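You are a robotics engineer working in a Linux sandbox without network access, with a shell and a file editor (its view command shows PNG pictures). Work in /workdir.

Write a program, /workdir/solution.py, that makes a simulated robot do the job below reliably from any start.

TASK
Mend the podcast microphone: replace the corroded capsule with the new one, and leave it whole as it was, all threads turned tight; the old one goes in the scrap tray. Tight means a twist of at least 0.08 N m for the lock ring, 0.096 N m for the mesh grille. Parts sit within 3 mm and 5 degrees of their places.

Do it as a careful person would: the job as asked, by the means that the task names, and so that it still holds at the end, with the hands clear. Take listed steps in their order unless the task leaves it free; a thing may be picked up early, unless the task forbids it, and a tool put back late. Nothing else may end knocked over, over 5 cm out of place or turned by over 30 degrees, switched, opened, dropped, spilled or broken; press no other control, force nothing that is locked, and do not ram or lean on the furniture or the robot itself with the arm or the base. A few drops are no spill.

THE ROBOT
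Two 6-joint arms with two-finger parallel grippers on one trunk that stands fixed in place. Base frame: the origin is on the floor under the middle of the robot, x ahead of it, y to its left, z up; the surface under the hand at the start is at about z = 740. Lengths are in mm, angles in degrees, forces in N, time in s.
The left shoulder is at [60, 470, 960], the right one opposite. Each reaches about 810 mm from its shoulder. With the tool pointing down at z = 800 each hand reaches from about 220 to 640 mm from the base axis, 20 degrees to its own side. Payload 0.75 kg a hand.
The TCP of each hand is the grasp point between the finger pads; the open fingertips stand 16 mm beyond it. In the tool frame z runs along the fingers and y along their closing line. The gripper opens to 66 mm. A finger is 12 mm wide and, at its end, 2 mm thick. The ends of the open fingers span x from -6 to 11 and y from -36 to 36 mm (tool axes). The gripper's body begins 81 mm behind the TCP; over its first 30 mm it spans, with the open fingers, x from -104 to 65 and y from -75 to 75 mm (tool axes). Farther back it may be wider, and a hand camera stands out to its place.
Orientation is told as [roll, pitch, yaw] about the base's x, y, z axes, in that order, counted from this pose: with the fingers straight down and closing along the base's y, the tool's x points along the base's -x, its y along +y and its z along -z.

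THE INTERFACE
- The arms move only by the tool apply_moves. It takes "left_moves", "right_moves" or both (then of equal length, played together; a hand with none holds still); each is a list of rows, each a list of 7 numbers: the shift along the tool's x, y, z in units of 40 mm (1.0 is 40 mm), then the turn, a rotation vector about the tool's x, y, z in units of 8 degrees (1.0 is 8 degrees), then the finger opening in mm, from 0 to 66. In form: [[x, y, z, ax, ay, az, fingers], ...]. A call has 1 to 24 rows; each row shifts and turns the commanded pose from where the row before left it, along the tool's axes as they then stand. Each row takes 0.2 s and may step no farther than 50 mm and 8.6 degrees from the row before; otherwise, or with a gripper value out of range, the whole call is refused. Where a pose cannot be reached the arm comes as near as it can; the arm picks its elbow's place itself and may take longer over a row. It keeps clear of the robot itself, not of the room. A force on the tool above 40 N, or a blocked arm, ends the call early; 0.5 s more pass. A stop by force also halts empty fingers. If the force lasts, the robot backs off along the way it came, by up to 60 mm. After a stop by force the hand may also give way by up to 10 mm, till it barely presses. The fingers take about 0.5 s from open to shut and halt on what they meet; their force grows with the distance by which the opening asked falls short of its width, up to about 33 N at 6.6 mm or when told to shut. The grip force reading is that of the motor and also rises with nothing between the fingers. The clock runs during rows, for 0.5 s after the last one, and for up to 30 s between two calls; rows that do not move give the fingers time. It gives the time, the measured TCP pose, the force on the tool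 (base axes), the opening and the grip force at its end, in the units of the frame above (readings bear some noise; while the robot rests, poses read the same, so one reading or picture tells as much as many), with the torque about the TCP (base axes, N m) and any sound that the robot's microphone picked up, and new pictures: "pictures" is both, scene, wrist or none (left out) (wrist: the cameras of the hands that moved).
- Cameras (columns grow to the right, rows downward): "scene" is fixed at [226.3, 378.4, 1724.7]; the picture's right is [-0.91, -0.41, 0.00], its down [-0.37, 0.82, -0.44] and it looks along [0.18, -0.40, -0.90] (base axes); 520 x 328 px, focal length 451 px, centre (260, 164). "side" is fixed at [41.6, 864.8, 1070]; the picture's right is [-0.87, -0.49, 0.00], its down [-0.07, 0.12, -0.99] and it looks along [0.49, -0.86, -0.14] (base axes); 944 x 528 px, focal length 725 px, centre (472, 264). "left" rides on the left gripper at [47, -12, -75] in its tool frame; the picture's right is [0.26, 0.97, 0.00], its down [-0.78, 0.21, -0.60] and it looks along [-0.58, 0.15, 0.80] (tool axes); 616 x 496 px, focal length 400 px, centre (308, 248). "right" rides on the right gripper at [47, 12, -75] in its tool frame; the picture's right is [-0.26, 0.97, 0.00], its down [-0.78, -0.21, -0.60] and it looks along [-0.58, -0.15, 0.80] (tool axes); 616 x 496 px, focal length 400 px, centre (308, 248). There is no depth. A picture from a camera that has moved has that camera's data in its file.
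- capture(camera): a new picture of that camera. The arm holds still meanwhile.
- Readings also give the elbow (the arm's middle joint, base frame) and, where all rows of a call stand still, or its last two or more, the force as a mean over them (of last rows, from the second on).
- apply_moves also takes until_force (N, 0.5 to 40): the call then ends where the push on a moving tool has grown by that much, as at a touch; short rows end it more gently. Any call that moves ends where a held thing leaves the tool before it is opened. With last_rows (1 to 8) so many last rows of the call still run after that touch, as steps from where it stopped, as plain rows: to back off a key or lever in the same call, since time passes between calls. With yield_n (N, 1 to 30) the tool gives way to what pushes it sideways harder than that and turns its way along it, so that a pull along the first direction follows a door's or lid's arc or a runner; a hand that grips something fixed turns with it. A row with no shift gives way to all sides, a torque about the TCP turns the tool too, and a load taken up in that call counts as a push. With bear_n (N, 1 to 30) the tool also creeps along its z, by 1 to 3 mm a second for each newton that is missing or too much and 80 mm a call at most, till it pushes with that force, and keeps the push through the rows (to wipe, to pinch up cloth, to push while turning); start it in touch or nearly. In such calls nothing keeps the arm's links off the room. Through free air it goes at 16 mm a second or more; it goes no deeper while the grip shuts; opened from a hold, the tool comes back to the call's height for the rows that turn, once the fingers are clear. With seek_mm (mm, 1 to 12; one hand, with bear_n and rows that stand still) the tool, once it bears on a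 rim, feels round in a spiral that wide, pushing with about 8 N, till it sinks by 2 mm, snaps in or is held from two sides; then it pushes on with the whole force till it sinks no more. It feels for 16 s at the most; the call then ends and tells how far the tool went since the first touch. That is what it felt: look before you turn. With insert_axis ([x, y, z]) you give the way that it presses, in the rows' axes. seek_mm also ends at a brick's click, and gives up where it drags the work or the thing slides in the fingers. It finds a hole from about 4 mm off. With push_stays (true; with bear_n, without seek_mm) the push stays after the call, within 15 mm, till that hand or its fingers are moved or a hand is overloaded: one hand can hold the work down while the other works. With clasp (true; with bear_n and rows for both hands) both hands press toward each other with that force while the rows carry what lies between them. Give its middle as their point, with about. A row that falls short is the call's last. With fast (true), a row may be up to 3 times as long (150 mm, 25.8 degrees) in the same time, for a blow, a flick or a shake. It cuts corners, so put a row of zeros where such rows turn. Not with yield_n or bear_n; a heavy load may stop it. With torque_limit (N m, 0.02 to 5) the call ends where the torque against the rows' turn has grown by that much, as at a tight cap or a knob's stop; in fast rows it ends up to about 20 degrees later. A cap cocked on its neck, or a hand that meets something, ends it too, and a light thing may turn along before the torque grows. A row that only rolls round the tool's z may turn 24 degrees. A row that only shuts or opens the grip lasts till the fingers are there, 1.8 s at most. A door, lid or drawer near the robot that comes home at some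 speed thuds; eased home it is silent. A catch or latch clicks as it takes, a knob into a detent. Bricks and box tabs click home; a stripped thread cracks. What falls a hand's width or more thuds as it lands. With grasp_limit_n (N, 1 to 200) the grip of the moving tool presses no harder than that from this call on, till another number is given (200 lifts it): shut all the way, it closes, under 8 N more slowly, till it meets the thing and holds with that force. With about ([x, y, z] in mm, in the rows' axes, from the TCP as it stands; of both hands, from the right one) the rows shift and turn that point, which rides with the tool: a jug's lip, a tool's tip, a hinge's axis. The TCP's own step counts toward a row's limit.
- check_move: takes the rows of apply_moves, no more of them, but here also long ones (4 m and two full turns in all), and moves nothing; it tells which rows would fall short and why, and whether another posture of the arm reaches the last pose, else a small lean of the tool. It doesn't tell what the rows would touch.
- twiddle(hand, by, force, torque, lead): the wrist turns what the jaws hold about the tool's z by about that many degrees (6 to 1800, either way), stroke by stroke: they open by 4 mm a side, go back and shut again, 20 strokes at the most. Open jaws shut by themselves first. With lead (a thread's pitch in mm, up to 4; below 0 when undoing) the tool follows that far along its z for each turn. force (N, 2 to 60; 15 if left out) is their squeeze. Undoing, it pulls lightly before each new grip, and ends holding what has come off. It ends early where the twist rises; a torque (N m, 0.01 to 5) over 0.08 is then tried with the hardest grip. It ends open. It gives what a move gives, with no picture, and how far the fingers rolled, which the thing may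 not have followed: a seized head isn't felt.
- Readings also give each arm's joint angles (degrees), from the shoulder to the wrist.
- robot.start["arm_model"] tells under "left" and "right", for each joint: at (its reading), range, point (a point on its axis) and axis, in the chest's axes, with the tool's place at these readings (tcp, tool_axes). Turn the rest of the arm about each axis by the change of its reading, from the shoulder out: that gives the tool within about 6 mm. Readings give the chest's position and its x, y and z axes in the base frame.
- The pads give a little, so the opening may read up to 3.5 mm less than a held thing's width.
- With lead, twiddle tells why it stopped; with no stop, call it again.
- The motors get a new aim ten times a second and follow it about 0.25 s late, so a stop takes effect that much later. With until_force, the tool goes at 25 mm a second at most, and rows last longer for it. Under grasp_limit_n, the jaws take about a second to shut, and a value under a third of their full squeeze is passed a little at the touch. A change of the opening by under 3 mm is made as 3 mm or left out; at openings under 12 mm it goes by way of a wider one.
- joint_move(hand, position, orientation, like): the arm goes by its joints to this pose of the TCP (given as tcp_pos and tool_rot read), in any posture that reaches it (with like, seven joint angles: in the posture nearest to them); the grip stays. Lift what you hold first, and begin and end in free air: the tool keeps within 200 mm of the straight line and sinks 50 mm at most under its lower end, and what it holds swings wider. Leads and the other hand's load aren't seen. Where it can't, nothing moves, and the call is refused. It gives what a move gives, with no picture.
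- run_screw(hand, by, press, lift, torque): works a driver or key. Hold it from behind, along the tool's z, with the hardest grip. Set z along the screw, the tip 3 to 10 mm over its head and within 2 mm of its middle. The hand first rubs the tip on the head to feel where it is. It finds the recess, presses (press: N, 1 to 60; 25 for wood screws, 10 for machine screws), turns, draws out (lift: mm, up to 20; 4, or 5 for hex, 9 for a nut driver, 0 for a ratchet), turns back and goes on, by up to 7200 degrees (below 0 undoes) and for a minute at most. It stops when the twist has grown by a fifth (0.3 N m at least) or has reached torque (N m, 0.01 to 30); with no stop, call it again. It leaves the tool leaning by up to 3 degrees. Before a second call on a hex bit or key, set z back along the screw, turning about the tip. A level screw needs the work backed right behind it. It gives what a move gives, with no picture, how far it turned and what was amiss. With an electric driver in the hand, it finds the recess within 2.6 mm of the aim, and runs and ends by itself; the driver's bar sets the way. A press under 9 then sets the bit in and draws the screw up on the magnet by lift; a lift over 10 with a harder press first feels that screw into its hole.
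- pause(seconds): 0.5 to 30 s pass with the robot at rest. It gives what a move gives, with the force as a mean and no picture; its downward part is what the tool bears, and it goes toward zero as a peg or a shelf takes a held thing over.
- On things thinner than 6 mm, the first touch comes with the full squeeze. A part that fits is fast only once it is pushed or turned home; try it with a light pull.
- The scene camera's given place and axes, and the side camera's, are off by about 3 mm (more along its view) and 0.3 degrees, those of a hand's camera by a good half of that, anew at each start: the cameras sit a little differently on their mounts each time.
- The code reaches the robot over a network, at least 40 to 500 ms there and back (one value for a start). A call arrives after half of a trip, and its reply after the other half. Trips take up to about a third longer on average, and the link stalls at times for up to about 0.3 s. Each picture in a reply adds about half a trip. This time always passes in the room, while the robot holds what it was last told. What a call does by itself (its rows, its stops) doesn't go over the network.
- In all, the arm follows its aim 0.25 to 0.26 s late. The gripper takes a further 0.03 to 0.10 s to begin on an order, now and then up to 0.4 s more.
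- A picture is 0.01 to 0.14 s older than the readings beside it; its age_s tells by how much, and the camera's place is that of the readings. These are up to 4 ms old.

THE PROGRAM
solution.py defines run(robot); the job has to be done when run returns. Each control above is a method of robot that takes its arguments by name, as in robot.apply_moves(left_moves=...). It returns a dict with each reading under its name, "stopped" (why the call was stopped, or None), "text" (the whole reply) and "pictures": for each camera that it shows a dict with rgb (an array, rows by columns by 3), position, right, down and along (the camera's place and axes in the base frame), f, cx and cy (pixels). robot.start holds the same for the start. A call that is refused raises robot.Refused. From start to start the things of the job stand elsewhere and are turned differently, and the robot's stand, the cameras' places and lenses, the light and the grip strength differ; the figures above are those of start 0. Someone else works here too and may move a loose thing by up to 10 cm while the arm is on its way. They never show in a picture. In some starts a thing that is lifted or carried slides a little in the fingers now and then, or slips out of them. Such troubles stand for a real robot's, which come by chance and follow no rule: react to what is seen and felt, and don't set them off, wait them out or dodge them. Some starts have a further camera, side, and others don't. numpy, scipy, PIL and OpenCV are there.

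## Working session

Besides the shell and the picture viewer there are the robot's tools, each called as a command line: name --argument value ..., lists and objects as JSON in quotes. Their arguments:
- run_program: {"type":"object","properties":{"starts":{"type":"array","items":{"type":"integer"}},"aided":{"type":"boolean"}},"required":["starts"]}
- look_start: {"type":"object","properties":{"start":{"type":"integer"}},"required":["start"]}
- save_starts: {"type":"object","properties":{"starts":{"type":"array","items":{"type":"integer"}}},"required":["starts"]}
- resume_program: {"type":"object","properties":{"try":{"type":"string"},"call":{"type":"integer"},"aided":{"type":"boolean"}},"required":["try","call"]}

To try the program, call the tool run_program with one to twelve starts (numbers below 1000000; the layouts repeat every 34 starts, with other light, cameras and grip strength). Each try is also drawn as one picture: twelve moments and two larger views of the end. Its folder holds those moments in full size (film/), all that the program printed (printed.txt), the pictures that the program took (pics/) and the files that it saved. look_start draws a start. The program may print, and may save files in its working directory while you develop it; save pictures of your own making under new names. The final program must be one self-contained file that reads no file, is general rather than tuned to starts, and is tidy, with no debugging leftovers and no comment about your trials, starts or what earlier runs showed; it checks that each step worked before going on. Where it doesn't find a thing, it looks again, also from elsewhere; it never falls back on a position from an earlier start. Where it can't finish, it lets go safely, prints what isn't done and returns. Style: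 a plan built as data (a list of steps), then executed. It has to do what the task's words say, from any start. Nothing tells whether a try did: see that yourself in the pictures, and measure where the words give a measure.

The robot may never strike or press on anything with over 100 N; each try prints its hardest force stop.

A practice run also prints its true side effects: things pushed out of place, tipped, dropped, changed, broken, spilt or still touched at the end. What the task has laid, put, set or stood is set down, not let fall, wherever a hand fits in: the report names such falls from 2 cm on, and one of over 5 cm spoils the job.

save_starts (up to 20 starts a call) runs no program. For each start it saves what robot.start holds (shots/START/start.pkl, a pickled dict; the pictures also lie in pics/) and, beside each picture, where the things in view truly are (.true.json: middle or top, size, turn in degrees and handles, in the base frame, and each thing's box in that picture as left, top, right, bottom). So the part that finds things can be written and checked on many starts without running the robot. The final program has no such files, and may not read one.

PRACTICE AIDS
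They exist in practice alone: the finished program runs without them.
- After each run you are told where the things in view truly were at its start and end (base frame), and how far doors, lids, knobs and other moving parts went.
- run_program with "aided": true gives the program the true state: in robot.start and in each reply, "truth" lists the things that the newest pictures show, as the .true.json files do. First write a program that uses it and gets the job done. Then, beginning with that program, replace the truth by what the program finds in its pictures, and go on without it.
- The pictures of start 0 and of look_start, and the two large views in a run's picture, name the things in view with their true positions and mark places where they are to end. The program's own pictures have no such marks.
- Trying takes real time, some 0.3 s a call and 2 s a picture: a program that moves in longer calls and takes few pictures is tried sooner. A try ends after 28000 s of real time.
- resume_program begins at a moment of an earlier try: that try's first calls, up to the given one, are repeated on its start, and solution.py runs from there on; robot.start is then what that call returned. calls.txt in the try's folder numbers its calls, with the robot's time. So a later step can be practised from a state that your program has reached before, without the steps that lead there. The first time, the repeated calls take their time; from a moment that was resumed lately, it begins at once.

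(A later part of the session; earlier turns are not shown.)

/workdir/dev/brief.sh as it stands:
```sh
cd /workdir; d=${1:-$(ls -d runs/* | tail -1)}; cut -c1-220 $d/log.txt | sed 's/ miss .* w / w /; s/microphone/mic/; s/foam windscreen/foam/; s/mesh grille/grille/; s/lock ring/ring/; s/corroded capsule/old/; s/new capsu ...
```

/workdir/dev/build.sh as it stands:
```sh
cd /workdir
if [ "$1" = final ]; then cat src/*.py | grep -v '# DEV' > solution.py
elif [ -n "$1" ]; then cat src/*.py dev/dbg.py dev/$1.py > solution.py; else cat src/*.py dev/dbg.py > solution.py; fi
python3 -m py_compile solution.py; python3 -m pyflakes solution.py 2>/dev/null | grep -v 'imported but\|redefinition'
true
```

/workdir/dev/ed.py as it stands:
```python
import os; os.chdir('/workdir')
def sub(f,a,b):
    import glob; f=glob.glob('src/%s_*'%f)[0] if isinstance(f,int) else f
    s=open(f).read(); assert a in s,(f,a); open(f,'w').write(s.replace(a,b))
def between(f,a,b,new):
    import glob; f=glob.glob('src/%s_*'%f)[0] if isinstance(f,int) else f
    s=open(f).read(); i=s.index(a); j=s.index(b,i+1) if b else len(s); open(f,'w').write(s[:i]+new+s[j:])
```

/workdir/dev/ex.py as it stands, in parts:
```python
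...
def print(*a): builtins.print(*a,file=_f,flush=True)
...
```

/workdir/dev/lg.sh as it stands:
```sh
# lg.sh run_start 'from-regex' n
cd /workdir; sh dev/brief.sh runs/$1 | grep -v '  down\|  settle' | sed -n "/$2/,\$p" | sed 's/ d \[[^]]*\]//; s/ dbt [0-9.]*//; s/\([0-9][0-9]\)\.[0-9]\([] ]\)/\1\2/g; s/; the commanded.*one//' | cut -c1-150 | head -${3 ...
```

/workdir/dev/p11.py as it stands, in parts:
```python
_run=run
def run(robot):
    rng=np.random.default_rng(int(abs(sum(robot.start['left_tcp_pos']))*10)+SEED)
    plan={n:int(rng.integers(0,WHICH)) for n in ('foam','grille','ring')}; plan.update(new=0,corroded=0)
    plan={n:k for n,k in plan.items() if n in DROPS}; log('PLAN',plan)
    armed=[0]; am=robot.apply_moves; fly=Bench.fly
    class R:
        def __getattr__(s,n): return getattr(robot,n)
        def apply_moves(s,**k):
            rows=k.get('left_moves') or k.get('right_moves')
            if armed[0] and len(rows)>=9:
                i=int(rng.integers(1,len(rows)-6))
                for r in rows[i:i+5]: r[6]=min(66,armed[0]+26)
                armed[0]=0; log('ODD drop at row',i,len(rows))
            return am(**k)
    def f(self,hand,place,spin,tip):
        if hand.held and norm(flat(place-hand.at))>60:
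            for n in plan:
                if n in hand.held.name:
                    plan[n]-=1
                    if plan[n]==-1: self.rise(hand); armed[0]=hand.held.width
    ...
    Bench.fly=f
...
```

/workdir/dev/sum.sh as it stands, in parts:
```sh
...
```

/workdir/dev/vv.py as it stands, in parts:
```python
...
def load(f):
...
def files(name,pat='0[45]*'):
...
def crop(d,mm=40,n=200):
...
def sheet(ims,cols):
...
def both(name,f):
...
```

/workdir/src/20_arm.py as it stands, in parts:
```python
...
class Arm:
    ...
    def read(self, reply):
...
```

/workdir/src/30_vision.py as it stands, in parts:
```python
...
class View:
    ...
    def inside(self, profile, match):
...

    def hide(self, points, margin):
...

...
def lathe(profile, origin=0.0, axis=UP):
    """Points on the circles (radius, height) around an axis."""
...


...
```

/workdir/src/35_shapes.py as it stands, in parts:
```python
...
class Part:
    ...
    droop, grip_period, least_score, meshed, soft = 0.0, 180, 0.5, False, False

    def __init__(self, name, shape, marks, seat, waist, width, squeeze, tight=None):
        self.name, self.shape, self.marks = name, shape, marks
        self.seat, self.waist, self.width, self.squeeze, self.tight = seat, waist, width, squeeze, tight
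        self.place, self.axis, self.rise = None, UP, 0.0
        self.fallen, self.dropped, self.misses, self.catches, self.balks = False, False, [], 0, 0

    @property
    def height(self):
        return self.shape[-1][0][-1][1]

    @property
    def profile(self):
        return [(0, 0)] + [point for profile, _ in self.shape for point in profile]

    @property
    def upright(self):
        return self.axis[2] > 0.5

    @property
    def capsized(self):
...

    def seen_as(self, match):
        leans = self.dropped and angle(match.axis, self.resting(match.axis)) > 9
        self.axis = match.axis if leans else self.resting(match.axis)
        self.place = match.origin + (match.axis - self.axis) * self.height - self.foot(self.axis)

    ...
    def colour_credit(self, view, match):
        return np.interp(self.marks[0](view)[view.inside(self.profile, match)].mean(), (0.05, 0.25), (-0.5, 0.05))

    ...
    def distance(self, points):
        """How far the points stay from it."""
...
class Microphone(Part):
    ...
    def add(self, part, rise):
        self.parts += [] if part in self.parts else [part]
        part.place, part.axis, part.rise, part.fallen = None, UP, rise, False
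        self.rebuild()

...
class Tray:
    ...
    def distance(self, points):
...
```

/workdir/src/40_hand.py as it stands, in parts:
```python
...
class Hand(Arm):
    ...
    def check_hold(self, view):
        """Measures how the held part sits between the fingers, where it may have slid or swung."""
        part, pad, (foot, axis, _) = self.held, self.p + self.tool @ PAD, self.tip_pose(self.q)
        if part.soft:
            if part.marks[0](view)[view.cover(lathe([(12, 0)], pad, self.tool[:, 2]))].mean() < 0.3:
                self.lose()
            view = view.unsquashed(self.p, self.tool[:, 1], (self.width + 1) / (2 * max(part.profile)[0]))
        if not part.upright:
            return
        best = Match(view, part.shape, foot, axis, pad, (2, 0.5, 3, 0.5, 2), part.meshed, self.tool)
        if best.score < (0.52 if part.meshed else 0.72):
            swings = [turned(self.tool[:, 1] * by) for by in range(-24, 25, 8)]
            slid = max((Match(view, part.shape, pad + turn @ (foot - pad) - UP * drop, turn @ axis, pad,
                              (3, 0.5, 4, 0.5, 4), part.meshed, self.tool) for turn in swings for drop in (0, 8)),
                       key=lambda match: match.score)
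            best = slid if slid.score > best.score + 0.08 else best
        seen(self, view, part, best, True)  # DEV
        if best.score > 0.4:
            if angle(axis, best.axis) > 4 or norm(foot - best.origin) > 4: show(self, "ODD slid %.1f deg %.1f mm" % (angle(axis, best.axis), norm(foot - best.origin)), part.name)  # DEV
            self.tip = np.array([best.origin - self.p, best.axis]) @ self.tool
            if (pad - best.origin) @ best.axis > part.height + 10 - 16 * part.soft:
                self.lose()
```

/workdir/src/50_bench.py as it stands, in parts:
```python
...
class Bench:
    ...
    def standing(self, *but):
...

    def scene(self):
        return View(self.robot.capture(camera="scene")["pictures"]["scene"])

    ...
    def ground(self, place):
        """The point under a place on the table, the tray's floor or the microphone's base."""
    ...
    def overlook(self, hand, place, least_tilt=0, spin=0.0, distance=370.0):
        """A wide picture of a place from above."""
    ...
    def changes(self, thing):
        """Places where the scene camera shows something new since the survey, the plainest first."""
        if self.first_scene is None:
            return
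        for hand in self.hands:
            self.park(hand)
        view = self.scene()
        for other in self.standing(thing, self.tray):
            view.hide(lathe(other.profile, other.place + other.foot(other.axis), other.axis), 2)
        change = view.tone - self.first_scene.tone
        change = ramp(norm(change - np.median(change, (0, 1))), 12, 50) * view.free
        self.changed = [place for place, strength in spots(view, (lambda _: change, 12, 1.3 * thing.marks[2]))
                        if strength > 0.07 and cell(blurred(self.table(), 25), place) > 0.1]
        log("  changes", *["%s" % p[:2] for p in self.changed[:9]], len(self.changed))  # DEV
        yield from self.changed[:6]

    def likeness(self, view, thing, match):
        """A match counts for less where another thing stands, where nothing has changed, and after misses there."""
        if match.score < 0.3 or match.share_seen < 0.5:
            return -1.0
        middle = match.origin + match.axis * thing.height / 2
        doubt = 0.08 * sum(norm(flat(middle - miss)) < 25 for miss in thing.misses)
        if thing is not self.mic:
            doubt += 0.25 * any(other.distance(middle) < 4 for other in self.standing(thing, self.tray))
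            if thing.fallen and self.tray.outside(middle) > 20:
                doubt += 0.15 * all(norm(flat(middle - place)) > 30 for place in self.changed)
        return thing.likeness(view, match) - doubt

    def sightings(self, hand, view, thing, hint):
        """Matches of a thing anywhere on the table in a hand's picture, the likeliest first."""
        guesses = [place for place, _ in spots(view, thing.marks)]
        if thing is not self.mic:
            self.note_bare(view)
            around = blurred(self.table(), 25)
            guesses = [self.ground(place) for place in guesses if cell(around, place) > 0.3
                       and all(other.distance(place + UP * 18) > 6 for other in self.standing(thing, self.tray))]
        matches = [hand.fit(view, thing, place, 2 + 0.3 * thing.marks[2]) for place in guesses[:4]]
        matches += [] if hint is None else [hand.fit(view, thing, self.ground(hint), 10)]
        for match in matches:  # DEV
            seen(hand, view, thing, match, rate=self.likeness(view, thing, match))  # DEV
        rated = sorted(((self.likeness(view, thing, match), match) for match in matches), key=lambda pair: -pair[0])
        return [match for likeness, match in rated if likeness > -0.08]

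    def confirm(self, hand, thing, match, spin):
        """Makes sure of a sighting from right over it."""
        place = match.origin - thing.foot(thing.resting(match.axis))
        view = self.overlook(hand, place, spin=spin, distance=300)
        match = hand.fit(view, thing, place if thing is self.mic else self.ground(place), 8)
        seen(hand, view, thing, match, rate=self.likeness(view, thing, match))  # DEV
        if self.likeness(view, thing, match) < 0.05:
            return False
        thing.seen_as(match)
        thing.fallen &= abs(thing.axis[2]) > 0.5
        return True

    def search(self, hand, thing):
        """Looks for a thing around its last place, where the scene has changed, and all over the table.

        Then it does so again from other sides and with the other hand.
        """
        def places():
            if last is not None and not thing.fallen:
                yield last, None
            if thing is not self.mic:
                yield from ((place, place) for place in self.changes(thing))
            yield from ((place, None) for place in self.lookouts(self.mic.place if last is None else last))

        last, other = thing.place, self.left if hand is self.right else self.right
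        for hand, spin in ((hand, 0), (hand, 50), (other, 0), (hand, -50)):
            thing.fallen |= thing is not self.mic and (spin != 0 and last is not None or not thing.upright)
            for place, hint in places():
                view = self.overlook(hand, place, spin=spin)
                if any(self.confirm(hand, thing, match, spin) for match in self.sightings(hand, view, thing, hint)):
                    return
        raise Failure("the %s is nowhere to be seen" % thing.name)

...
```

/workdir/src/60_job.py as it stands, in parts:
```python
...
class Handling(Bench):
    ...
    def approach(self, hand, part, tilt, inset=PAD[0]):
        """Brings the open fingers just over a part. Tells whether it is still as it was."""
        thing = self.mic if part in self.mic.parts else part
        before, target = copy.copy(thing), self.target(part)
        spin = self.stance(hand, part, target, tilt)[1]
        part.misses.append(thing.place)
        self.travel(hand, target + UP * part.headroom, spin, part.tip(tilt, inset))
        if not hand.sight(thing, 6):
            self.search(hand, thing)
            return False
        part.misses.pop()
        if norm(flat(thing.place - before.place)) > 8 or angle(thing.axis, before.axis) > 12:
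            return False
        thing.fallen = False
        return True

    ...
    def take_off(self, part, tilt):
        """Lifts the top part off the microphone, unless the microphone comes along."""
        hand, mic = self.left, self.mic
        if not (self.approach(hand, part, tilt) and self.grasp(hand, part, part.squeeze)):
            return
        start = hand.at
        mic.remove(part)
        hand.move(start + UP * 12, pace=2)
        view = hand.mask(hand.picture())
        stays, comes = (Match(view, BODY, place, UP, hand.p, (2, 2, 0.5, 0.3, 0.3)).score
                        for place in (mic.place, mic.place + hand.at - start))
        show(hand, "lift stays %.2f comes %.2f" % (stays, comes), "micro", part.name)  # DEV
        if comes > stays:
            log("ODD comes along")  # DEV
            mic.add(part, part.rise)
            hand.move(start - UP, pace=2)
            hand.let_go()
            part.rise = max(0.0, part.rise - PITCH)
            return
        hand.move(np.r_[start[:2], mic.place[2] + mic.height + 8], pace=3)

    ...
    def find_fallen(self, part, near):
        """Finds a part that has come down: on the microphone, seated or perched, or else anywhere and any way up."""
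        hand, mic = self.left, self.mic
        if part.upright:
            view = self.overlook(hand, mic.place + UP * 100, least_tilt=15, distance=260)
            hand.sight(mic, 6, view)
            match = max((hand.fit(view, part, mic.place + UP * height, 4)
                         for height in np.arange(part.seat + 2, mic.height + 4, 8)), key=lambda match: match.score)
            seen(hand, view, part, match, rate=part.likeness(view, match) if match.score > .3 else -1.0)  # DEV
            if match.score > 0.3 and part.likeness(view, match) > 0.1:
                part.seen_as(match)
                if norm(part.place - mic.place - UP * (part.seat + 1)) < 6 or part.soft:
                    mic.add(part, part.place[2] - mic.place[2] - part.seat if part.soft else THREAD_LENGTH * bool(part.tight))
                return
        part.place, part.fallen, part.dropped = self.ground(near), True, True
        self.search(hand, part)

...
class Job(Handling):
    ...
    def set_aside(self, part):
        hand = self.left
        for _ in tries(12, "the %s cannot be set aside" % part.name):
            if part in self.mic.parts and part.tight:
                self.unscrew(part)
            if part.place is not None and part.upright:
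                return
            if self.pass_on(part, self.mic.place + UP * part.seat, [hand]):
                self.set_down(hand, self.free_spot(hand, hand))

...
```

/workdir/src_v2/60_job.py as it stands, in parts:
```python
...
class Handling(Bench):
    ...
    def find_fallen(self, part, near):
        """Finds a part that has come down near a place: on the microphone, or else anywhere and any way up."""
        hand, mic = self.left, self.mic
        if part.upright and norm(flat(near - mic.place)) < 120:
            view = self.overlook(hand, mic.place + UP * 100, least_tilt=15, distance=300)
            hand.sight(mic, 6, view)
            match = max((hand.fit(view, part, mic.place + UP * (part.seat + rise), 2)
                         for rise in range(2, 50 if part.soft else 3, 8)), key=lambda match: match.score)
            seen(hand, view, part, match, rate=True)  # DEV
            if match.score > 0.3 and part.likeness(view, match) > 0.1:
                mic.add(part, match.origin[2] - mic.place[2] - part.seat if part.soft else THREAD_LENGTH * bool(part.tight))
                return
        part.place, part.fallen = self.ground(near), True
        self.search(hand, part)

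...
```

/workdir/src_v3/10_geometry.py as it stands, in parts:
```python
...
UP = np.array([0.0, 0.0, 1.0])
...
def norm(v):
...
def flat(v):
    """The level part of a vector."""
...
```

```bash
cd /workdir; cat > /tmp/e.py <<'E'
exec(open('/workdir/dev/ed.py').read())
sub(50,'''    def scene(self):''','''    def rivals(self, thing):
        """The standing things that may be taken for it."""
        return [other for other in self.standing(thing, self.tray) if other is self.mic or other.marks[0] is thing.marks[0]]

    def scene(self):''')
sub(50,'''        for other in self.standing(thing, self.tray):
            view.hide(''','''        for other in self.rivals(thing):
            view.hide(''')
sub(50,'''        yield from self.changed[:6]
''','''        yield from sorted(self.changed[:8], key=lambda place: any(other.distance(place) < 0 for other in self.standing(thing)))

    def look_for(self, hand, thing, place, **how):
        """A picture from above, in which the microphone's column cannot be taken for a part."""
        view = self.overlook(hand, place, **how)
        if thing is not self.mic:
            view.hide(lathe(self.mic.column, self.mic.place), 6)
        return view
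''')
sub(50,'''any(other.distance(middle) < 4 for other in self.standing(thing, self.tray))''','''any(other.distance(middle) < 4 for other in self.rivals(thing))''')
sub(50,'''> 6 for other in self.standing(thing, self.tray))]''','''> 6 for other in self.rivals(thing))]''')
sub(50,'''view = self.overlook(hand, place, spin=spin, distance=300)''','''view = self.look_for(hand, thing, place, spin=spin, distance=300)''')
sub(50,'''                view = self.overlook(hand, place, spin=spin)''','''                view = self.look_for(hand, thing, place, spin=spin)''')
sub(35,'''        return np.interp(self.marks[0](view)[view.inside(self.profile, match)].mean(), (0.05, 0.25), (-0.5, 0.05))''','''        marks = self.marks[0](view) * view.free
        return np.interp(marks[view.inside(self.profile, match)].mean(), (0.05, 0.25), (-0.5, 0.05))''')
sub(35,'''    def seen_as(self, match):
        before = self.place''','''    @property
    def column(self):
        return [point for profile, _ in self.shape[1:] for point in profile]

    def seen_as(self, match):
        before = self.place''')
sub(35,'''        part.place, part.axis, part.rise, part.fallen = None, UP, rise, False''','''        part.place, part.axis, part.rise, part.fallen, part.dropped = None, UP, rise, False, False''')
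sub(40,'''        if part.soft:
            if part.marks''','''        if not part.upright:
            return
        if part.soft:
            if part.marks''')
sub(40,'''        if not part.upright:
            return
        best = ''','''        best = ''')
sub(60,'''            self.search(hand, thing)
            return False
        part.misses.pop()''','''            self.find_fallen(thing, thing.place) if thing.dropped else self.search(hand, thing)
            return False
        part.misses.pop()''')
sub(60,'''            self.find_fallen(thing, thing.place) if thing.dropped else self.search(hand, thing)
''','''            if thing.dropped:
                self.find_fallen(thing, thing.place)
            else:
                self.search(hand, thing)
''')
sub(60,'''        hand, mic = self.left, self.mic
        if part.upright:
            view = self.overlook''','''        hand, mic = self.left, self.mic
        part.fallen, part.dropped = False, True
        if part.upright:
            part.axis = UP
            view = self.overlook''')
sub(60,'''                if norm(part.place - mic.place - UP * (part.seat + 1)) < 6 or part.soft:''','''                if part.upright and (norm(part.place - mic.place - UP * (part.seat + 1)) < 6 or part.soft):''')
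sub(60,'''        part.place, part.fallen, part.dropped = self.ground(near), True, True''','''        part.place, part.fallen = self.ground(near), True''')
sub(60,'''            if part.place is not None and part.upright:
                return''','''            if part.place is not None and part.upright and norm(flat(part.place - self.mic.place)) > 80:
                return''')
E
python3 /tmp/e.py; sed -i '$d' dev/p11.py; echo "SEED=5; WHICH=2; DROPS=('foam','grille','ring'); LIMIT[0]=2600" >> dev/p11.py; sh dev/build.sh p11
```

```text
(no output)
```

run_program --starts '[65,66,67,68,69,71,72,73]' --aided true

```text
start 65: the program ran to its end; ended at 1805 s after 1104 calls; force stops 0; side effects: none; picture: runs/051_start65/film.png
truly, at the start (base frame, mm): podcast microphone middle [491.0, 137.0, 796.0], turned -97.0 degrees; new capsule middle [348.0, -54.0, 755.0], turned 65.0 degrees; foam windscreen middle [491.0, 137.0, 876.0], turned -97.0 degrees; mesh grille middle [491.0, 137.0, 864.0], turned -97.0 degrees; scrap tray top [552.0, -120.0, 744.0], turned -90.0 degrees; black keycap middle [412.0, 406.0, 745.0], turned -84.0 degrees; orange keycap middle [472.0, 406.0, 745.0], turned -99.0 degrees; capsule holder middle [412.0, -90.0, 746.0], turned 90.0 degrees; purple keycap middle [412.0, 458.0, 745.0], turned -92.0 degrees; blue keycap middle [472.0, 458.0, 745.0], turned -84.0 degrees; red keycap middle [412.0, 510.0, 745.0], turned -94.0 degrees; green keycap middle [532.0, 458.0, 745.0], turned -90.0 degrees; white keycap middle [472.0, 510.0, 745.0], turned -99.0 degrees; jog wheel middle [592.0, 400.0, 748.0], turned 90.0 degrees; yellow keycap middle [532.0, 510.0, 745.0], turned -92.0 degrees; scrap tray middle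 [552.0, -120.0, 753.0], turned -90.0 degrees
truly, at the end (base frame, mm): podcast microphone middle [488.0, 134.0, 796.0], turned -99.0 degrees; new capsule middle [488.0, 134.0, 859.0], turned 87.0 degrees; foam windscreen middle [489.0, 133.0, 876.0], turned -70.0 degrees; mesh grille middle [488.0, 134.0, 864.0], turned 178.0 degrees; corroded capsule middle [557.0, -119.0, 759.0], turned -149.0 degrees; scrap tray top [552.0, -120.0, 744.0], turned -90.0 degrees; red keycap middle [412.0, 510.0, 745.0], turned -94.0 degrees; red plug middle [458.0, -515.0, 745.0], turned 90.0 degrees; purple keycap middle [412.0, 458.0, 745.0], turned -92.0 degrees; red plug middle [458.0, -475.0, 745.0], turned 90.0 degrees; white keycap middle [472.0, 510.0, 745.0], turned -99.0 degrees; black keycap middle [412.0, 406.0, 745.0], turned -84.0 degrees; blue keycap middle [472.0, 458.0, 745.0], turned -84.0 degrees; keypad case middle [512.0, 660.0, 757.0], turned -90.0 degrees; yellow keycap middle [532.0, 510.0, 745.0], turned -92.0 degrees; orange keycap middle [472.0, 406.0, 745.0], turned -99.0 degrees
Trying again, because the lock ring has slipped from the fingers.
Trying again, because the mesh grille has slipped from the fingers.
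Trying again, because the foam windscreen has slipped from the fingers.
Trying again, because the foam windscreen has slipped from the fingers.
Trying again, because the foam windscreen has slipped from the fingers.
The microphone is mended.

start 66: the program ran to its end; ended at 1463 s after 826 calls; force stops 0; side effects: none; picture: runs/051_start66/film.png
truly, at the start (base frame, mm): podcast microphone middle [394.0, -17.0, 796.0], turned -89.0 degrees; new capsule middle [265.0, -56.0, 755.0], turned -136.0 degrees; foam windscreen middle [394.0, -17.0, 876.0], turned -89.0 degrees; mesh grille middle [394.0, -17.0, 864.0], turned -89.0 degrees; scrap tray top [452.0, -170.0, 744.0], turned -90.0 degrees; capsule holder middle [312.0, -140.0, 746.0], turned 90.0 degrees; leaflet middle [658.0, 83.0, 873.0], turned -79.0 degrees; scrap tray middle [452.0, -170.0, 753.0], turned -90.0 degrees; orange keycap middle [372.0, 356.0, 745.0], turned -99.0 degrees; jog wheel middle [492.0, 350.0, 748.0], turned 90.0 degrees; green keycap middle [432.0, 408.0, 745.0], turned -90.0 degrees
truly, at the end (base frame, mm): podcast microphone middle [365.0, 17.0, 796.0], turned -90.0 degrees; new capsule middle [365.0, 16.0, 859.0], turned -125.0 degrees; foam windscreen middle [365.0, 17.0, 876.0], turned -46.0 degrees; mesh grille middle [365.0, 17.0, 864.0], turned 76.0 degrees; corroded capsule middle [454.0, -163.0, 759.0], turned -165.0 degrees; scrap tray top [453.0, -169.0, 744.0], turned -90.0 degrees; red plug middle [358.0, -565.0, 745.0], turned 90.0 degrees; red plug middle [358.0, -525.0, 745.0], turned 90.0 degrees; keypad case middle [412.0, 610.0, 757.0], turned -90.0 degrees; red keycap middle [312.0, 460.0, 745.0], turned -94.0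 degrees; white keycap middle [372.0, 460.0, 745.0], turned -99.0 degrees; purple keycap middle [312.0, 408.0, 745.0], turned -92.0 degrees; yellow keycap middle [432.0, 460.0, 745.0], turned -92.0 degrees; red patch lead middle [474.0, -545.0, 742.0]; blue keycap middle [372.0, 408.0, 745.0], turned -84.0 degrees; green keycap middle [432.0, 408.0, 745.0], turned -90.0 degrees
Trying again, because the foam windscreen has slipped from the fingers.
Trying again, because the mesh grille has slipped from the fingers.
Trying again, because the lock ring has slipped from the fingers.
Trying again, because the foam windscreen has slipped from the fingers.
Trying again, because the left hand was stopped on its way up.
The microphone is mended.

start 67: the program ran to its end; ended at 1116 s after 684 calls; force stops 0; side effects: none; picture: runs/051_start67/film.png
truly, at the start (base frame, mm): podcast microphone middle [475.0, 145.0, 796.0], turned -73.0 degrees; new capsule middle [606.0, 139.0, 755.0], turned 74.0 degrees; foam windscreen middle [475.0, 145.0, 876.0], turned -73.0 degrees; mesh grille middle [475.0, 145.0, 864.0], turned -73.0 degrees; scrap tray top [552.0, -20.0, 744.0], turned -90.0 degrees; capsule holder middle [412.0, 10.0, 746.0], turned 90.0 degrees; scrap tray middle [552.0, -20.0, 753.0], turned -90.0 degrees; red plug middle [458.0, -375.0, 745.0], turned 90.0 degrees; black keycap middle [412.0, 506.0, 745.0], turned -84.0 degrees; orange keycap middle [472.0, 506.0, 745.0], turned -99.0 degrees
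truly, at the end (base frame, mm): podcast microphone middle [475.0, 145.0, 796.0], turned -73.0 degrees; new capsule middle [474.0, 145.0, 859.0], turned 66.0 degrees; foam windscreen middle [515.0, 286.0, 769.0], turned -56.0 degrees; lock ring middle [475.0, 145.0, 852.0], turned 123.0 degrees; mesh grille middle [304.0, 260.0, 769.0], turned 15.0 degrees; corroded capsule middle [556.0, -10.0, 759.0], turned -82.0 degrees; scrap tray top [552.0, -20.0, 744.0], turned -90.0 degrees; purple keycap middle [412.0, 558.0, 745.0], turned -92.0 degrees; red keycap middle [412.0, 610.0, 745.0], turned -94.0 degrees; black keycap middle [412.0, 506.0, 745.0], turned -84.0 degrees; blue keycap middle [472.0, 558.0, 745.0], turned -84.0 degrees; white keycap middle [472.0, 610.0, 745.0], turned -99.0 degrees; orange keycap middle [472.0, 506.0, 745.0], turned -99.0 degrees; green keycap middle [532.0, 558.0, 745.0], turned -90.0 degrees; yellow keycap middle [532.0, 610.0, 745.0], turned -92.0 degrees; red plug middle [458.0, -415.0, 745.0], turned 90.0 degrees
Trying again, because the foam windscreen has slipped from the fingers.
Trying again, because the lock ring has slipped from the fingers.
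Trying again, because the mesh grille has slipped from the fingers.
Trying again, because the mesh grille has slipped from the fingers.
Stopped, because the mesh grille does not go on. Not done: put the mesh grille on; tighten the mesh grille; put the microphone back in its place; push the foam windscreen on; take the hands away.

start 68: the program ran to its end; ended at 1308 s after 679 calls; force stops 0; side effects: none; picture: runs/051_start68/film.png
truly, at the start (base frame, mm): podcast microphone middle [479.0, 156.0, 796.0], turned -60.0 degrees; new capsule middle [293.0, -88.0, 755.0], turned -145.0 degrees; foam windscreen middle [479.0, 156.0, 876.0], turned -60.0 degrees; mesh grille middle [479.0, 156.0, 864.0], turned -60.0 degrees; scrap tray top [502.0, -70.0, 744.0], turned -90.0 degrees; capsule holder middle [362.0, -40.0, 746.0], turned 90.0 degrees; scrap tray middle [502.0, -70.0, 753.0], turned -90.0 degrees; black keycap middle [362.0, 456.0, 745.0], turned -84.0 degrees; orange keycap middle [422.0, 456.0, 745.0], turned -99.0 degrees; purple keycap middle [362.0, 508.0, 745.0], turned -92.0 degrees; blue keycap middle [422.0, 508.0, 745.0], turned -84.0 degrees; jog wheel middle [542.0, 450.0, 748.0], turned 90.0 degrees; red plug middle [408.0, -425.0, 745.0], turned 90.0 degrees; green keycap middle [482.0, 508.0, 745.0], turned -90.0 degrees
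truly, at the end (base frame, mm): podcast microphone middle [477.0, 163.0, 796.0], turned -57.0 degrees; new capsule middle [477.0, 163.0, 859.0], turned -115.0 degrees; foam windscreen middle [477.0, 163.0, 876.0], turned 40.0 degrees; mesh grille middle [477.0, 163.0, 864.0], turned 117.0 degrees; corroded capsule middle [507.0, -67.0, 759.0], turned -109.0 degrees; scrap tray top [504.0, -69.0, 744.0], turned -90.0 degrees; red keycap middle [362.0, 560.0, 745.0], turned -94.0 degrees; purple keycap middle [362.0, 508.0, 745.0], turned -92.0 degrees; white keycap middle [422.0, 560.0, 745.0], turned -99.0 degrees; black keycap middle [362.0, 456.0, 745.0], turned -84.0 degrees; blue keycap middle [422.0, 508.0, 745.0], turned -84.0 degrees; red plug middle [408.0, -465.0, 745.0], turned 90.0 degrees; orange keycap middle [422.0, 456.0, 745.0], turned -99.0 degrees; yellow keycap middle [482.0, 560.0, 745.0], turned -92.0 degrees; red plug middle [408.0, -425.0, 745.0], turned 90.0 degrees; keypad case middle [462.0, 710.0, 757.0], turned -90.0 degrees
Trying again, because the foam windscreen has slipped from the fingers.
Trying again, because the lock ring has slipped from the fingers.
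Trying again, because the mesh grille has slipped from the fingers.
The microphone is mended.

start 69: the program ran to its end; ended at 927 s after 592 calls; force stops 0; side effects: none; picture: runs/051_start69/film.png
truly, at the start (base frame, mm): podcast microphone middle [441.0, 151.0, 796.0], turned -79.0 degrees; new capsule middle [579.0, 116.0, 755.0], turned 99.0 degrees; foam windscreen middle [441.0, 151.0, 876.0], turned -79.0 degrees; mesh grille middle [441.0, 151.0, 864.0], turned -79.0 degrees; scrap tray top [523.0, -47.0, 744.0], turned -142.0 degrees; capsule holder middle [412.0, -40.0, 746.0], turned 90.0 degrees; scrap tray middle [523.0, -47.0, 753.0], turned -142.0 degrees; black keycap middle [412.0, 456.0, 745.0], turned -84.0 degrees; orange keycap middle [472.0, 456.0, 745.0], turned -99.0 degrees
truly, at the end (base frame, mm): podcast microphone middle [442.0, 151.0, 796.0], turned -79.0 degrees; new capsule middle [442.0, 151.0, 859.0], turned 89.0 degrees; foam windscreen middle [441.0, 151.0, 876.0], turned -75.0 degrees; mesh grille middle [442.0, 151.0, 864.0], turned 83.0 degrees; corroded capsule middle [533.0, -43.0, 759.0], turned -115.0 degrees; scrap tray top [523.0, -47.0, 744.0], turned -142.0 degrees; red keycap middle [412.0, 560.0, 745.0], turned -94.0 degrees; purple keycap middle [412.0, 508.0, 745.0], turned -92.0 degrees; black keycap middle [412.0, 456.0, 745.0], turned -84.0 degrees; white keycap middle [472.0, 560.0, 745.0], turned -99.0 degrees; blue keycap middle [472.0, 508.0, 745.0], turned -84.0 degrees; red plug middle [458.0, -465.0, 745.0], turned 90.0 degrees; orange keycap middle [472.0, 456.0, 745.0], turned -99.0 degrees; red plug middle [458.0, -425.0, 745.0], turned 90.0 degrees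; yellow keycap middle [532.0, 560.0, 745.0], turned -92.0 degrees; keypad case middle [512.0, 710.0, 757.0], turned -90.0 degrees
Trying again, because the mesh grille has slipped from the fingers.
Trying again, because the lock ring has slipped from the fingers.
The microphone is mended.

start 71: the program ran to its end; ended at 1466 s after 905 calls; force stops 0; side effects: none; picture: runs/051_start71/film.png
truly, at the start (base frame, mm): podcast microphone middle [528.0, 119.0, 796.0], turned -100.0 degrees; new capsule middle [292.0, -166.0, 755.0], turned -122.0 degrees; foam windscreen middle [528.0, 119.0, 876.0], turned -100.0 degrees; mesh grille middle [528.0, 119.0, 864.0], turned -100.0 degrees; scrap tray top [343.0, 6.0, 744.0], turned 100.0 degrees; scrap tray middle [343.0, 6.0, 753.0], turned 100.0 degrees; capsule holder middle [362.0, -90.0, 746.0], turned 90.0 degrees; orange keycap middle [422.0, 406.0, 745.0], turned -99.0 degrees; black keycap middle [362.0, 406.0, 745.0], turned -84.0 degrees; jog wheel middle [542.0, 400.0, 748.0], turned 90.0 degrees; blue keycap middle [422.0, 458.0, 745.0], turned -84.0 degrees; purple keycap middle [362.0, 458.0, 745.0], turned -92.0 degrees; green keycap middle [482.0, 458.0, 745.0], turned -90.0 degrees; white keycap middle [422.0, 510.0, 745.0], turned -99.0 degrees; red keycap middle [362.0, 510.0, 745.0], turned -94.0 degrees; yellow keycap middle [482.0, 510.0, 745.0], turned -92.0 degrees
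truly, at the end (base frame, mm): podcast microphone middle [519.0, 127.0, 796.0], turned -99.0 degrees; new capsule middle [519.0, 127.0, 859.0], turned -100.0 degrees; foam windscreen middle [519.0, 127.0, 876.0], turned -115.0 degrees; mesh grille middle [519.0, 127.0, 864.0], turned 149.0 degrees; corroded capsule middle [350.0, 3.0, 759.0], turned -122.0 degrees; scrap tray top [343.0, 6.0, 744.0], turned 100.0 degrees; red keycap middle [362.0, 510.0, 745.0], turned -94.0 degrees; red plug middle [408.0, -515.0, 745.0], turned 90.0 degrees; purple keycap middle [362.0, 458.0, 745.0], turned -92.0 degrees; white keycap middle [422.0, 510.0, 745.0], turned -99.0 degrees; red plug middle [408.0, -475.0, 745.0], turned 90.0 degrees; keypad case middle [462.0, 660.0, 757.0], turned -90.0 degrees; blue keycap middle [422.0, 458.0, 745.0], turned -84.0 degrees; black keycap middle [362.0, 406.0, 745.0], turned -84.0 degrees; yellow keycap middle [482.0, 510.0, 745.0], turned -92.0 degrees; orange keycap middle [422.0, 406.0, 745.0], turned -99.0 degrees
Trying again, because the foam windscreen has slipped from the fingers.
Trying again, because the lock ring has slipped from the fingers.
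Trying again, because the mesh grille has slipped from the fingers.
The microphone is mended.

start 72: the program ran to its end; ended at 250 s after 126 calls; force stops 0; side effects: none; picture: runs/051_start72/film.png
truly, at the start (base frame, mm): podcast microphone middle [436.0, 85.0, 796.0], turned -51.0 degrees; new capsule middle [292.0, -166.0, 755.0], turned 125.0 degrees; foam windscreen middle [436.0, 85.0, 876.0], turned -51.0 degrees; mesh grille middle [436.0, 85.0, 864.0], turned -51.0 degrees; scrap tray top [446.0, -71.0, 744.0], turned 79.0 degrees; capsule holder middle [362.0, -90.0, 746.0], turned 90.0 degrees; scrap tray middle [446.0, -71.0, 753.0], turned 79.0 degrees; black keycap middle [362.0, 406.0, 745.0], turned -84.0 degrees; orange keycap middle [422.0, 406.0, 745.0], turned -99.0 degrees; purple keycap middle [362.0, 458.0, 745.0], turned -92.0 degrees; blue keycap middle [422.0, 458.0, 745.0], turned -84.0 degrees; jog wheel middle [542.0, 400.0, 748.0], turned 90.0 degrees; green keycap middle [482.0, 458.0, 745.0], turned -90.0 degrees
truly, at the end (base frame, mm): podcast microphone middle [436.0, 85.0, 796.0], turned -51.0 degrees; new capsule middle [292.0, -166.0, 755.0], turned 125.0 degrees; foam windscreen middle [436.0, 90.0, 902.0], turned -50.0 degrees; mesh grille middle [436.0, 85.0, 864.0], turned -51.0 degrees; scrap tray top [446.0, -71.0, 744.0], turned 79.0 degrees; red keycap middle [362.0, 510.0, 745.0], turned -94.0 degrees; red plug middle [408.0, -515.0, 745.0], turned 90.0 degrees; purple keycap middle [362.0, 458.0, 745.0], turned -92.0 degrees; white keycap middle [422.0, 510.0, 745.0], turned -99.0 degrees; red plug middle [408.0, -475.0, 745.0], turned 90.0 degrees; keypad case middle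 [462.0, 660.0, 757.0], turned -90.0 degrees; blue keycap middle [422.0, 458.0, 745.0], turned -84.0 degrees; black keycap middle [362.0, 406.0, 745.0], turned -84.0 degrees; yellow keycap middle [482.0, 510.0, 745.0], turned -92.0 degrees; orange keycap middle [422.0, 406.0, 745.0], turned -99.0 degrees; green keycap middle [482.0, 458.0, 745.0], turned -90.0 degrees
Trying again, because the foam windscreen has slipped from the fingers.
Stopped, because the foam windscreen cannot be set aside. Not done: pull off the foam windscreen; bring the microphone within reach; unscrew the mesh grille; set the mesh grille aside; unscrew the lock ring; set the lock ring aside; put the corroded capsule in the scrap tray; put the new capsule in; put the lock ring on; tighten the lock ring; put the mesh grille on; tighten the mesh grille; put the microphone back in its place; push the foam windscreen on; take the hands away.

start 73: the program ran to its end; ended at 1276 s after 780 calls; force stops 0; side effects: none; picture: runs/051_start73/film.png
truly, at the start (base frame, mm): podcast microphone middle [524.0, 120.0, 796.0], turned -134.0 degrees; new capsule middle [299.0, -7.0, 755.0], turned 160.0 degrees; foam windscreen middle [524.0, 120.0, 876.0], turned -134.0 degrees; mesh grille middle [524.0, 120.0, 864.0], turned -134.0 degrees; scrap tray top [491.0, -82.0, 744.0], turned -126.0 degrees; black keycap middle [362.0, 406.0, 745.0], turned -84.0 degrees; capsule holder middle [362.0, -90.0, 746.0], turned 90.0 degrees; orange keycap middle [422.0, 406.0, 745.0], turned -99.0 degrees; purple keycap middle [362.0, 458.0, 745.0], turned -92.0 degrees; jog wheel middle [542.0, 400.0, 748.0], turned 90.0 degrees; blue keycap middle [422.0, 458.0, 745.0],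 turned -84.0 degrees; green keycap middle [482.0, 458.0, 745.0], turned -90.0 degrees; scrap tray middle [491.0, -82.0, 753.0], turned -126.0 degrees; red keycap middle [362.0, 510.0, 745.0], turned -94.0 degrees; white keycap middle [422.0, 510.0, 745.0], turned -99.0 degrees; yellow keycap middle [482.0, 510.0, 745.0], turned -92.0 degrees
truly, at the end (base frame, mm): podcast microphone middle [517.0, 131.0, 796.0], turned -145.0 degrees; new capsule middle [517.0, 131.0, 859.0], turned 175.0 degrees; foam windscreen middle [518.0, 131.0, 876.0], turned -119.0 degrees; mesh grille middle [517.0, 131.0, 864.0], turned -44.0 degrees; corroded capsule middle [500.0, -80.0, 759.0], turned -48.0 degrees; scrap tray top [491.0, -82.0, 744.0], turned -126.0 degrees; red keycap middle [362.0, 510.0, 745.0], turned -94.0 degrees; purple keycap middle [362.0, 458.0, 745.0], turned -92.0 degrees; white keycap middle [422.0, 510.0, 745.0], turned -99.0 degrees; red plug middle [408.0, -515.0, 745.0], turned 90.0 degrees; keypad case middle [462.0, 660.0, 757.0], turned -90.0 degrees; red plug middle [408.0, -475.0, 745.0], turned 90.0 degrees; blue keycap middle [422.0, 458.0, 745.0], turned -84.0 degrees; black keycap middle [362.0, 406.0, 745.0], turned -84.0 degrees; yellow keycap middle [482.0, 510.0, 745.0], turned -92.0 degrees; orange keycap middle [422.0, 406.0, 745.0], turned -99.0 degrees
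Trying again, because the foam windscreen has slipped from the fingers.
Trying again, because the lock ring has slipped from the fingers.
Trying again, because the mesh grille has slipped from the fingers.
The microphone is mended.
```

```bash
cd /workdir; sh dev/sum.sh 051 | grep -v '^RETRY\|^STOPPED\|^SLIPPED\|ODD drop' | cut -c1-200 | head -90
```

```text
## runs/051_start65 1104 1804.8 s apply_moves
FELL [525.5 192.1 740.2] [-0.8 -0.6 0.0] T ring 523 189 754 y-74 t151
FELL [442.9 86.0 738.9] [0.7 -0.7 0.0] T grille 439 80 761 y45 t90
way grille left 25 cramp 0.45; CAUGHT grille; CAUGHT grille; rise 2.95; stroke 0.31 left 0.00; ODD slid 0.7 deg 5.3 mm t1554 at [437.4 274.4 760.6] w 50.3  T foam 440 267 791 y-86 t1
FELL [516.3 271.0 738.0] [0.8 -0.6 0.0] T foam 514 268 767 y-124 t90
FELL [395.1 246.2 738.2] [1.0 0.3 0.0] T foam 392 242 767 y-75 t90
FELL [383.4 232.8 737.9] [0.0 0.0 1.0] T foam 380 228 769 y-43 t0
CAUGHT foam; rise -0.03; 
## runs/051_start66 826 1462.4 s apply_moves
FELL [354.2 61.8 739.6] [0.0 0.0 1.0] T foam 356 64 769 y-88 t0
FELL [504.0 241.0 739.5] [0.7 -0.7 0.0] T grille 503 243 761 y-139 t90
way grille left 0 cramp 0.32; ODD slid 3.1 deg 5.7 mm t354 at [341.4 158.6 774.7] w 39.7  T grille 340 160 797 y82 t2
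FELL [440.3 142.3 739.2] [-0.0 -0.0 -1.0] T ring 441 144 747 y-170 t180
way ring left -40 cramp 0.46; rise 3.01; stroke 0.29 left 0.00; rise 2.88; stroke 0.27 left 0.00; way foam left 35 cramp 0.40; ODD slid 1.9 deg 20.9 mm t1366 at [301.7 92.9 764.4] w 49.8  T foam 304 9
FELL [302.1 91.8 739.2] [0.0 0.0 1.0] T foam 304 94 769 y-81 t0
rise -0.06; 
## runs/051_start67 684 1116.4 s apply_moves
ODD slid 0.6 deg 22.8 mm t60 at [511.4 283.7 775.2] w 49.8  heard: thud T foam 515 286 769 y-56 t0
FELL [516.6 287.5 738.5] [0.0 0.0 1.0] T foam 515 286 769 y-56 t0
ODD slid 0.1 deg 10.1 mm t184 at [420.5 276.8 773.0] w 40.0  T grille 422 279 793 y127 t1
FELL [359.6 222.5 738.6] [0.0 0.0 1.0] T ring 356 223 747 y97 t0
way old right 30 cramp 0.00; way old right 30 cramp 0.00; rise 0.39; rise 3.25; stroke 0.17 left 0.00; ODD slid 0.1 deg 14.0 mm t649 at [424.0 275.0 764.3] w 39.6  T grille 423 278 780 y121 t1
FELL [417.4 275.3 739.8] [0.0 0.0 1.0] T grille 416 275 769 y-59 t180
FELL [373.9 251.7 739.1] [0.0 0.0 1.0] T grille 373 252 769 y-30 t180
TROUBLE the grille does not go on

## runs/051_start68 679 1307.4 s apply_moves
FELL [502.7 324.2 737.4] [-0.2 -1.0 -0.0] T foam 502 323 768 y-9 t90
way foam left -40 cramp 0.12; ODD slid 18.1 deg 10.1 mm t189 at [354.3 270.7 935.2] w 49.9  T foam 362 239 936 y25 t90
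FELL [424.7 229.0 738.6] [0.0 0.0 1.0] T ring 424 228 747 y146 t0
FELL [377.3 92.8 739.0] [0.0 0.0 1.0] T grille 377 90 769 y119 t0
CAUGHT grille; ODD slid 0.4 deg 4.6 mm t1046 at [478.4 160.4 887.5] w 39.8  T grille 478 157 912 y129 t0
rise 2.93; stroke 0.28 left 0.00; rise 0.03; 
## runs/051_start69 592 926.8 s apply_moves
FELL [408.5 242.1 739.7] [0.0 0.0 1.0] T grille 405 239 769 y116 t0
FELL [411.2 331.4 738.4] [0.0 0.0 1.0] T ring 406 328 747 y112 t0
way old right 20 cramp 0.00; rise 0.63; rise 2.99; stroke 0.23 left 0.00; rise 2.86; stroke 0.27 left 0.00; rise -0.05; 
## runs/051_start71 905 1465.9 s apply_moves
FELL [435.1 233.2 738.6] [0.0 0.0 1.0] T foam 432 231 769 y-103 t0
FELL [318.6 194.4 738.8] [0.0 0.0 1.0] T ring 313 193 747 y27 t0
FELL [530.0 269.9 739.6] [0.0 0.0 1.0] T grille 526 269 769 y-138 t180
CAUGHT grille; CAUGHT grille; CAUGHT grille; CAUGHT grille; rise 2.65; stroke 0.30 left 0.00; rise -0.06; 
## runs/051_start72 126 249.8 s apply_moves
FELL None [0.0 0.0 1.0] T foam 436 90 902 y-50 t14
TROUBLE the foam cannot be set aside

## runs/051_start73 780 1275.8 s apply_moves
FELL [315.5 150.1 737.4] [0.0 0.0 1.0] T foam 313 150 769 y-135 t0
FELL [405.5 252.3 738.8] [0.0 0.0 1.0] T ring 401 252 747 y83 t0
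FELL [482.4 416.4 739.6] [0.1 -1.0 -0.0] T grille 480 414 761 y5 t90
way grille left -40 cramp 0.31; rise 2.72; stroke 0.23 left 0.00; CAUGHT foam; CAUGHT foam; CAUGHT foam; rise 0.00; 
```

```bash
cd /workdir; sh dev/lg.sh 051_start72 'SLIPPED' 22; python3 - <<'E'
exec(open('/workdir/dev/vv.py').read())
F=[f for f in files('grille') if abs(load(f)['T'].get('tilt',0)-90)>30]; print(len(F)); sheet([crop(load(f),60) for f in F[:28]],7)
for f in F: both('grille',f)
E
```

```text
SLIPPED t89 at [445 232 773] w 50  T micro 436 85 796 y-51 t0 | foam 436 90 902 y-50 t14
  #27 see mic [435 85 740] score 0.66
  #28 see foam [435 97 872] score 0.98 like 0.63
FELL None [0.0 0.0 1.0] T foam 436 90 902 y-50 t14
way foam left 0 cramp 0.00
  #29 see mic [434 93 743] score 0.58
way foam left 0 cramp 0.00
  #30 see mic [435 93 743] score 0.52
  #31 see mic [435 84 740] score 0.46
way foam left 0 cramp 0.00
  #32 see mic [433 92 744] score 0.44
  #33 see mic [434 80 738] score 0.72 like 0.22
  #34 see mic [580 -15 742] score 0.25 like -1.00
  #35 see mic [434 82 739] score 0.66 like 0.16
way foam left 0 cramp 0.00
  #36 see mic [435 86 739] score 0.50
  #37 see mic [434 81 738] score 0.71 like 0.21
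  #38 see mic [582 -5.9 737] score 0.25 like -1.00
  #39 see mic [433 82 738] score 0.65 like 0.15
way foam left 0 cramp 0.00
  #40 see mic [435 86 739] score 0.48
  #41 see mic [433 81 738] score 0.70 like 0.20
70
048_start58/v025.pkl t0 [0. 0. 1.] 0.51+0.07 [-0.  0. -1.] 0.47-0.12
048_start58/v030.pkl t0 [ 0. -0.  1.] 0.48+0.08 [-0. -0. -1.] 0.45-0.13
048_start60/v072.pkl t0 [0. 0. 1.] 0.33+0.01 [-0. -0. -1.] 0.38-0.17
048_start63/v032.pkl t0 [0. 0. 1.] 0.54+0.08 [-0. -0. -1.] 0.45-0.13
048_start63/v037.pkl t0 [ 0. -0.  1.] 0.51+0.08 [-0. -0. -1.] 0.43-0.13
051_start67/v080.pkl t180 [-0. -0.  1.] 0.41+0.07 [-0.  0. -1.] 0.59-0.12
051_start67/v086.pkl t180 [-0.  0.  1.] 0.43+0.06 [ 0.  0. -1.] 0.47-0.13
051_start67/v087.pkl t180 [-0.1  0.   1. ] 0.35+0.09 [ 0. -0. -1.] 0.59-0.16
051_start67/v088.pkl t180 [-0. -0.  1.] 0.28+0.07 [ 0.  0. -1.] 0.40-0.16
051_start67/v089.pkl t180 [-0.2 -0.1  1. ] 0.52+0.08 [ 0.  0. -1.] 0.58-0.16
051_start67/v090.pkl t180 [0. 0. 1.] 0.38+0.07 [ 0.1  0.1 -1. ] 0.32-0.18
051_start67/v094.pkl t180 [-0. -0.  1.] 0.60+0.10 [ 0.  0. -1.] 0.63-0.19
051_start67/v095.pkl t180 [-0.1 -0.   1. ] 0.50+0.10 [ 0.  0. -1.] 0.56-0.18
051_start67/v096.pkl t180 [-0.2 -0.2  1. ] 0.37+0.10 [-0.2 -0.1 -1. ] 0.28-0.15
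051_start67/v102.pkl t180 [-0. -0.  1.] 0.62+0.10 [ 0.   0.1 -1. ] 0.72-0.19
051_start67/v103.pkl t180 [-0.  -0.2  1. ] 0.48+0.10 [ 0.  0. -1.] 0.59-0.17
051_start67/v104.pkl t180 [-0.1 -0.2  1. ] 0.43+0.10 [ 0.  0. -1.] 0.41-0.18
051_start67/v107.pkl t180 [-0.1 -0.   1. ] 0.43+0.07 [ 0.  0. -1.] 0.61-0.12
051_start67/v112.pkl t180 [-0.1  0.   1. ] 0.42+0.07 [ 0. -0. -1.] 0.47-0.12
051_start67/v113.pkl t180 [-0.3  0.   1. ] 0.43+0.09 [ 0. -0. -1.] 0.50-0.16
051_start67/v114.pkl t180 [-0.2  0.1  1. ] 0.55+0.09 [ 0. -0. -1.] 0.60-0.17
051_start67/v115.pkl t180 [ 0. -0.  1.] 0.30+0.07 [ 0. -0. -1.] 0.44-0.16
051_start67/v116.pkl t180 [-0.1  0.   1. ] 0.59+0.09 [ 0. -0. -1.] 0.55-0.17
051_start67/v117.pkl t180 [ 0.  -0.2  1. ] 0.28+0.06 [ 0. -0. -1.] 0.29-0.16
051_start67/v118.pkl t180 [-0.1  0.1  1. ] 0.41+0.08 [ 0. -0. -1.] 0.54-0.18
051_start67/v119.pkl t180 [-0.1 -0.   1. ] 0.55+0.10 [ 0. -0. -1.] 0.57-0.17
051_start67/v120.pkl t180 [ 0. -0.  1.] 0.29+0.08 [ 0.  0. -1.] 0.36-0.18
051_start67/v124.pkl t180 [-0.1 -0.   1. ] 0.66+0.10 [ 0. -0. -1.] 0.68-0.19
051_start67/v125.pkl t180 [-0.2  0.   1. ] 0.54+0.09 [ 0. -0. -1.] 0.62-0.17
051_start67/v126.pkl t180 [-0.2 -0.   1. ] 0.26+0.10 [ 0.  0. -1.] 0.35-0.18
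051_start67/v127.pkl t180 [-0.  0.  1.] 0.56+0.10 [ 0.1  0.  -1. ] 0.63-0.19
051_start67/v128.pkl t180 [ 0.1 -0.   1. ] 0.30+0.07 [ 0. -0. -1.] 0.57-0.17
051_start67/v129.pkl t180 [-0.  0.  1.] 0.46+0.09 [ 0.  0. -1.] 0.56-0.18
051_start67/v130.pkl t180 [-0.2 -0.1  1. ] 0.25+0.09 [ 0.1  0.1 -1. ] 0.32-0.19
051_start67/v131.pkl t180 [-0.  -0.1  1. ] 0.48+0.10 [ 0.  0. -1.] 0.56-0.18
051_start67/v132.pkl t180 [-0. -0.  1.] 0.47+0.08 [ 0.  0. -1.] 0.52-0.18
051_start67/v133.pkl t180 [-0. -0.  1.] 0.38+0.07 [ 0.  0. -1.] 0.57-0.16
051_start67/v134.pkl t180 [-0.  -0.1  1. ] 0.47+0.09 [ 0. -0. -1.] 0.53-0.17
051_start67/v135.pkl t180 [-0.1 -0.2  1. ] 0.56+0.09 [ 0.  0. -1.] 0.55-0.16
051_start67/v136.pkl t180 [-0.2 -0.1  1. ] 0.44+0.09 [ 0. -0. -1.] 0.53-0.17
051_start67/v137.pkl t180 [-0.1 -0.3  1. ] 0.37+0.10 [ 0.1  0.  -1. ] 0.34-0.18
051_start67/v138.pkl t180 [-0.  0.  1.] 0.56+0.10 [ 0.1  0.1 -1. ] 0.71-0.19
051_start67/v139.pkl t180 [-0.2 -0.1  1. ] 0.53+0.10 [ 0.  0. -1.] 0.61-0.16
051_start67/v140.pkl t180 [ 0.1 -0.   1. ] 0.29+0.07 [ 0.  0. -1.] 0.57-0.16
051_start67/v141.pkl t180 [-0.3 -0.1  1. ] 0.49+0.09 [ 0.  0. -1.] 0.55-0.17
051_start67/v142.pkl t180 [-0.  -0.1  1. ] 0.52+0.08 [ 0.  0. -1.] 0.59-0.16
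051_start67/v143.pkl t180 [-0.1 -0.   1. ] 0.41+0.09 [-0.  0. -1.] 0.51-0.18
051_start67/v144.pkl t180 [0. 0. 1.] 0.49+0.09 [ 0.  0. -1.] 0.61-0.19
051_start67/v145.pkl t180 [-0.2 -0.1  1. ] 0.37+0.09 [-0.   0.2 -1. ] 0.30-0.19
051_start67/v149.pkl t180 [-0.  0.  1.] 0.65+0.10 [ 0.1  0.1 -1. ] 0.79-0.19
051_start67/v150.pkl t180 [-0.1 -0.   1. ] 0.52+0.09 [ 0. -0. -1.] 0.54-0.17
051_start67/v151.pkl t180 [-0.1 -0.1  1. ] 0.37+0.10 [ 0. -0. -1.] 0.28-0.19
051_start68/v098.pkl t0 [-0.  0.  1.] 0.66+0.08 [-0.  0. -1.] 0.44-0.11
051_start68/v103.pkl t0 [0. 0. 1.] 0.64+0.08 [-0.  0. -1.] 0.42-0.12
051_start68/v104.pkl t0 [-0.2  0.1  1. ] 0.63+0.10 [ 0.2 -0.1 -1. ] 0.43-0.20
051_start68/v105.pkl t0 [-0.1  0.1  1. ] 0.59+0.09 [ 0.1 -0.2 -1. ] 0.41-0.18
051_start69/v030.pkl t0 [-0. -0.  1.] 0.58+0.07 [-0.  0. -1.] 0.45-0.11
051_start69/v035.pkl t0 [-0. -0.  1.] 0.60+0.08 [-0.  0. -1.] 0.46-0.12
051_start69/v080.pkl t0 [0. 0. 1.] 0.58+0.09 [ 0.2 -0.1 -1. ] 0.41-0.20
051_start69/v081.pkl t0 [0. 0. 1.] 0.51+0.09 [ 0.  -0.1 -1. ] 0.33-0.17
051_start71/v101.pkl t180 [ 0. -0.  1.] 0.42+0.02 [-0.1  0.  -1. ] 0.31-0.10
051_start71/v105.pkl t180 [ 0. -0.  1.] 0.47+0.06 [ 0.  0. -1.] 0.68-0.11
051_start71/v110.pkl t180 [-0.1 -0.   1. ] 0.42+0.05 [ 0.  0. -1.] 0.52-0.11
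051_start71/v111.pkl t180 [-0.2  0.   1. ] 0.48+0.04 [ 0.  0. -1.] 0.58-0.14
051_start71/v112.pkl t180 [ 0.1 -0.1  1. ] 0.28+0.02 [ 0.1  0.  -1. ] 0.26-0.17
051_start71/v119.pkl t180 [-0. -0.  1.] 0.53+0.03 [ 0.1  0.1 -1. ] 0.73-0.16
051_start71/v120.pkl t180 [-0.1 -0.1  1. ] 0.45+0.04 [ 0.  0. -1.] 0.53-0.15
051_start71/v121.pkl t180 [-0.1 -0.1  1. ] 0.34+0.05 [ 0.  0. -1.] 0.39-0.15
051_start71/v133.pkl t180 [ 0.  -0.1  1. ] 0.49+0.05 [-0.1  0.  -1. ] 0.79-0.16
051_start71/v134.pkl t180 [-0.  0.  1.] 0.49+0.05 [-0.  0. -1.] 0.59-0.17
```

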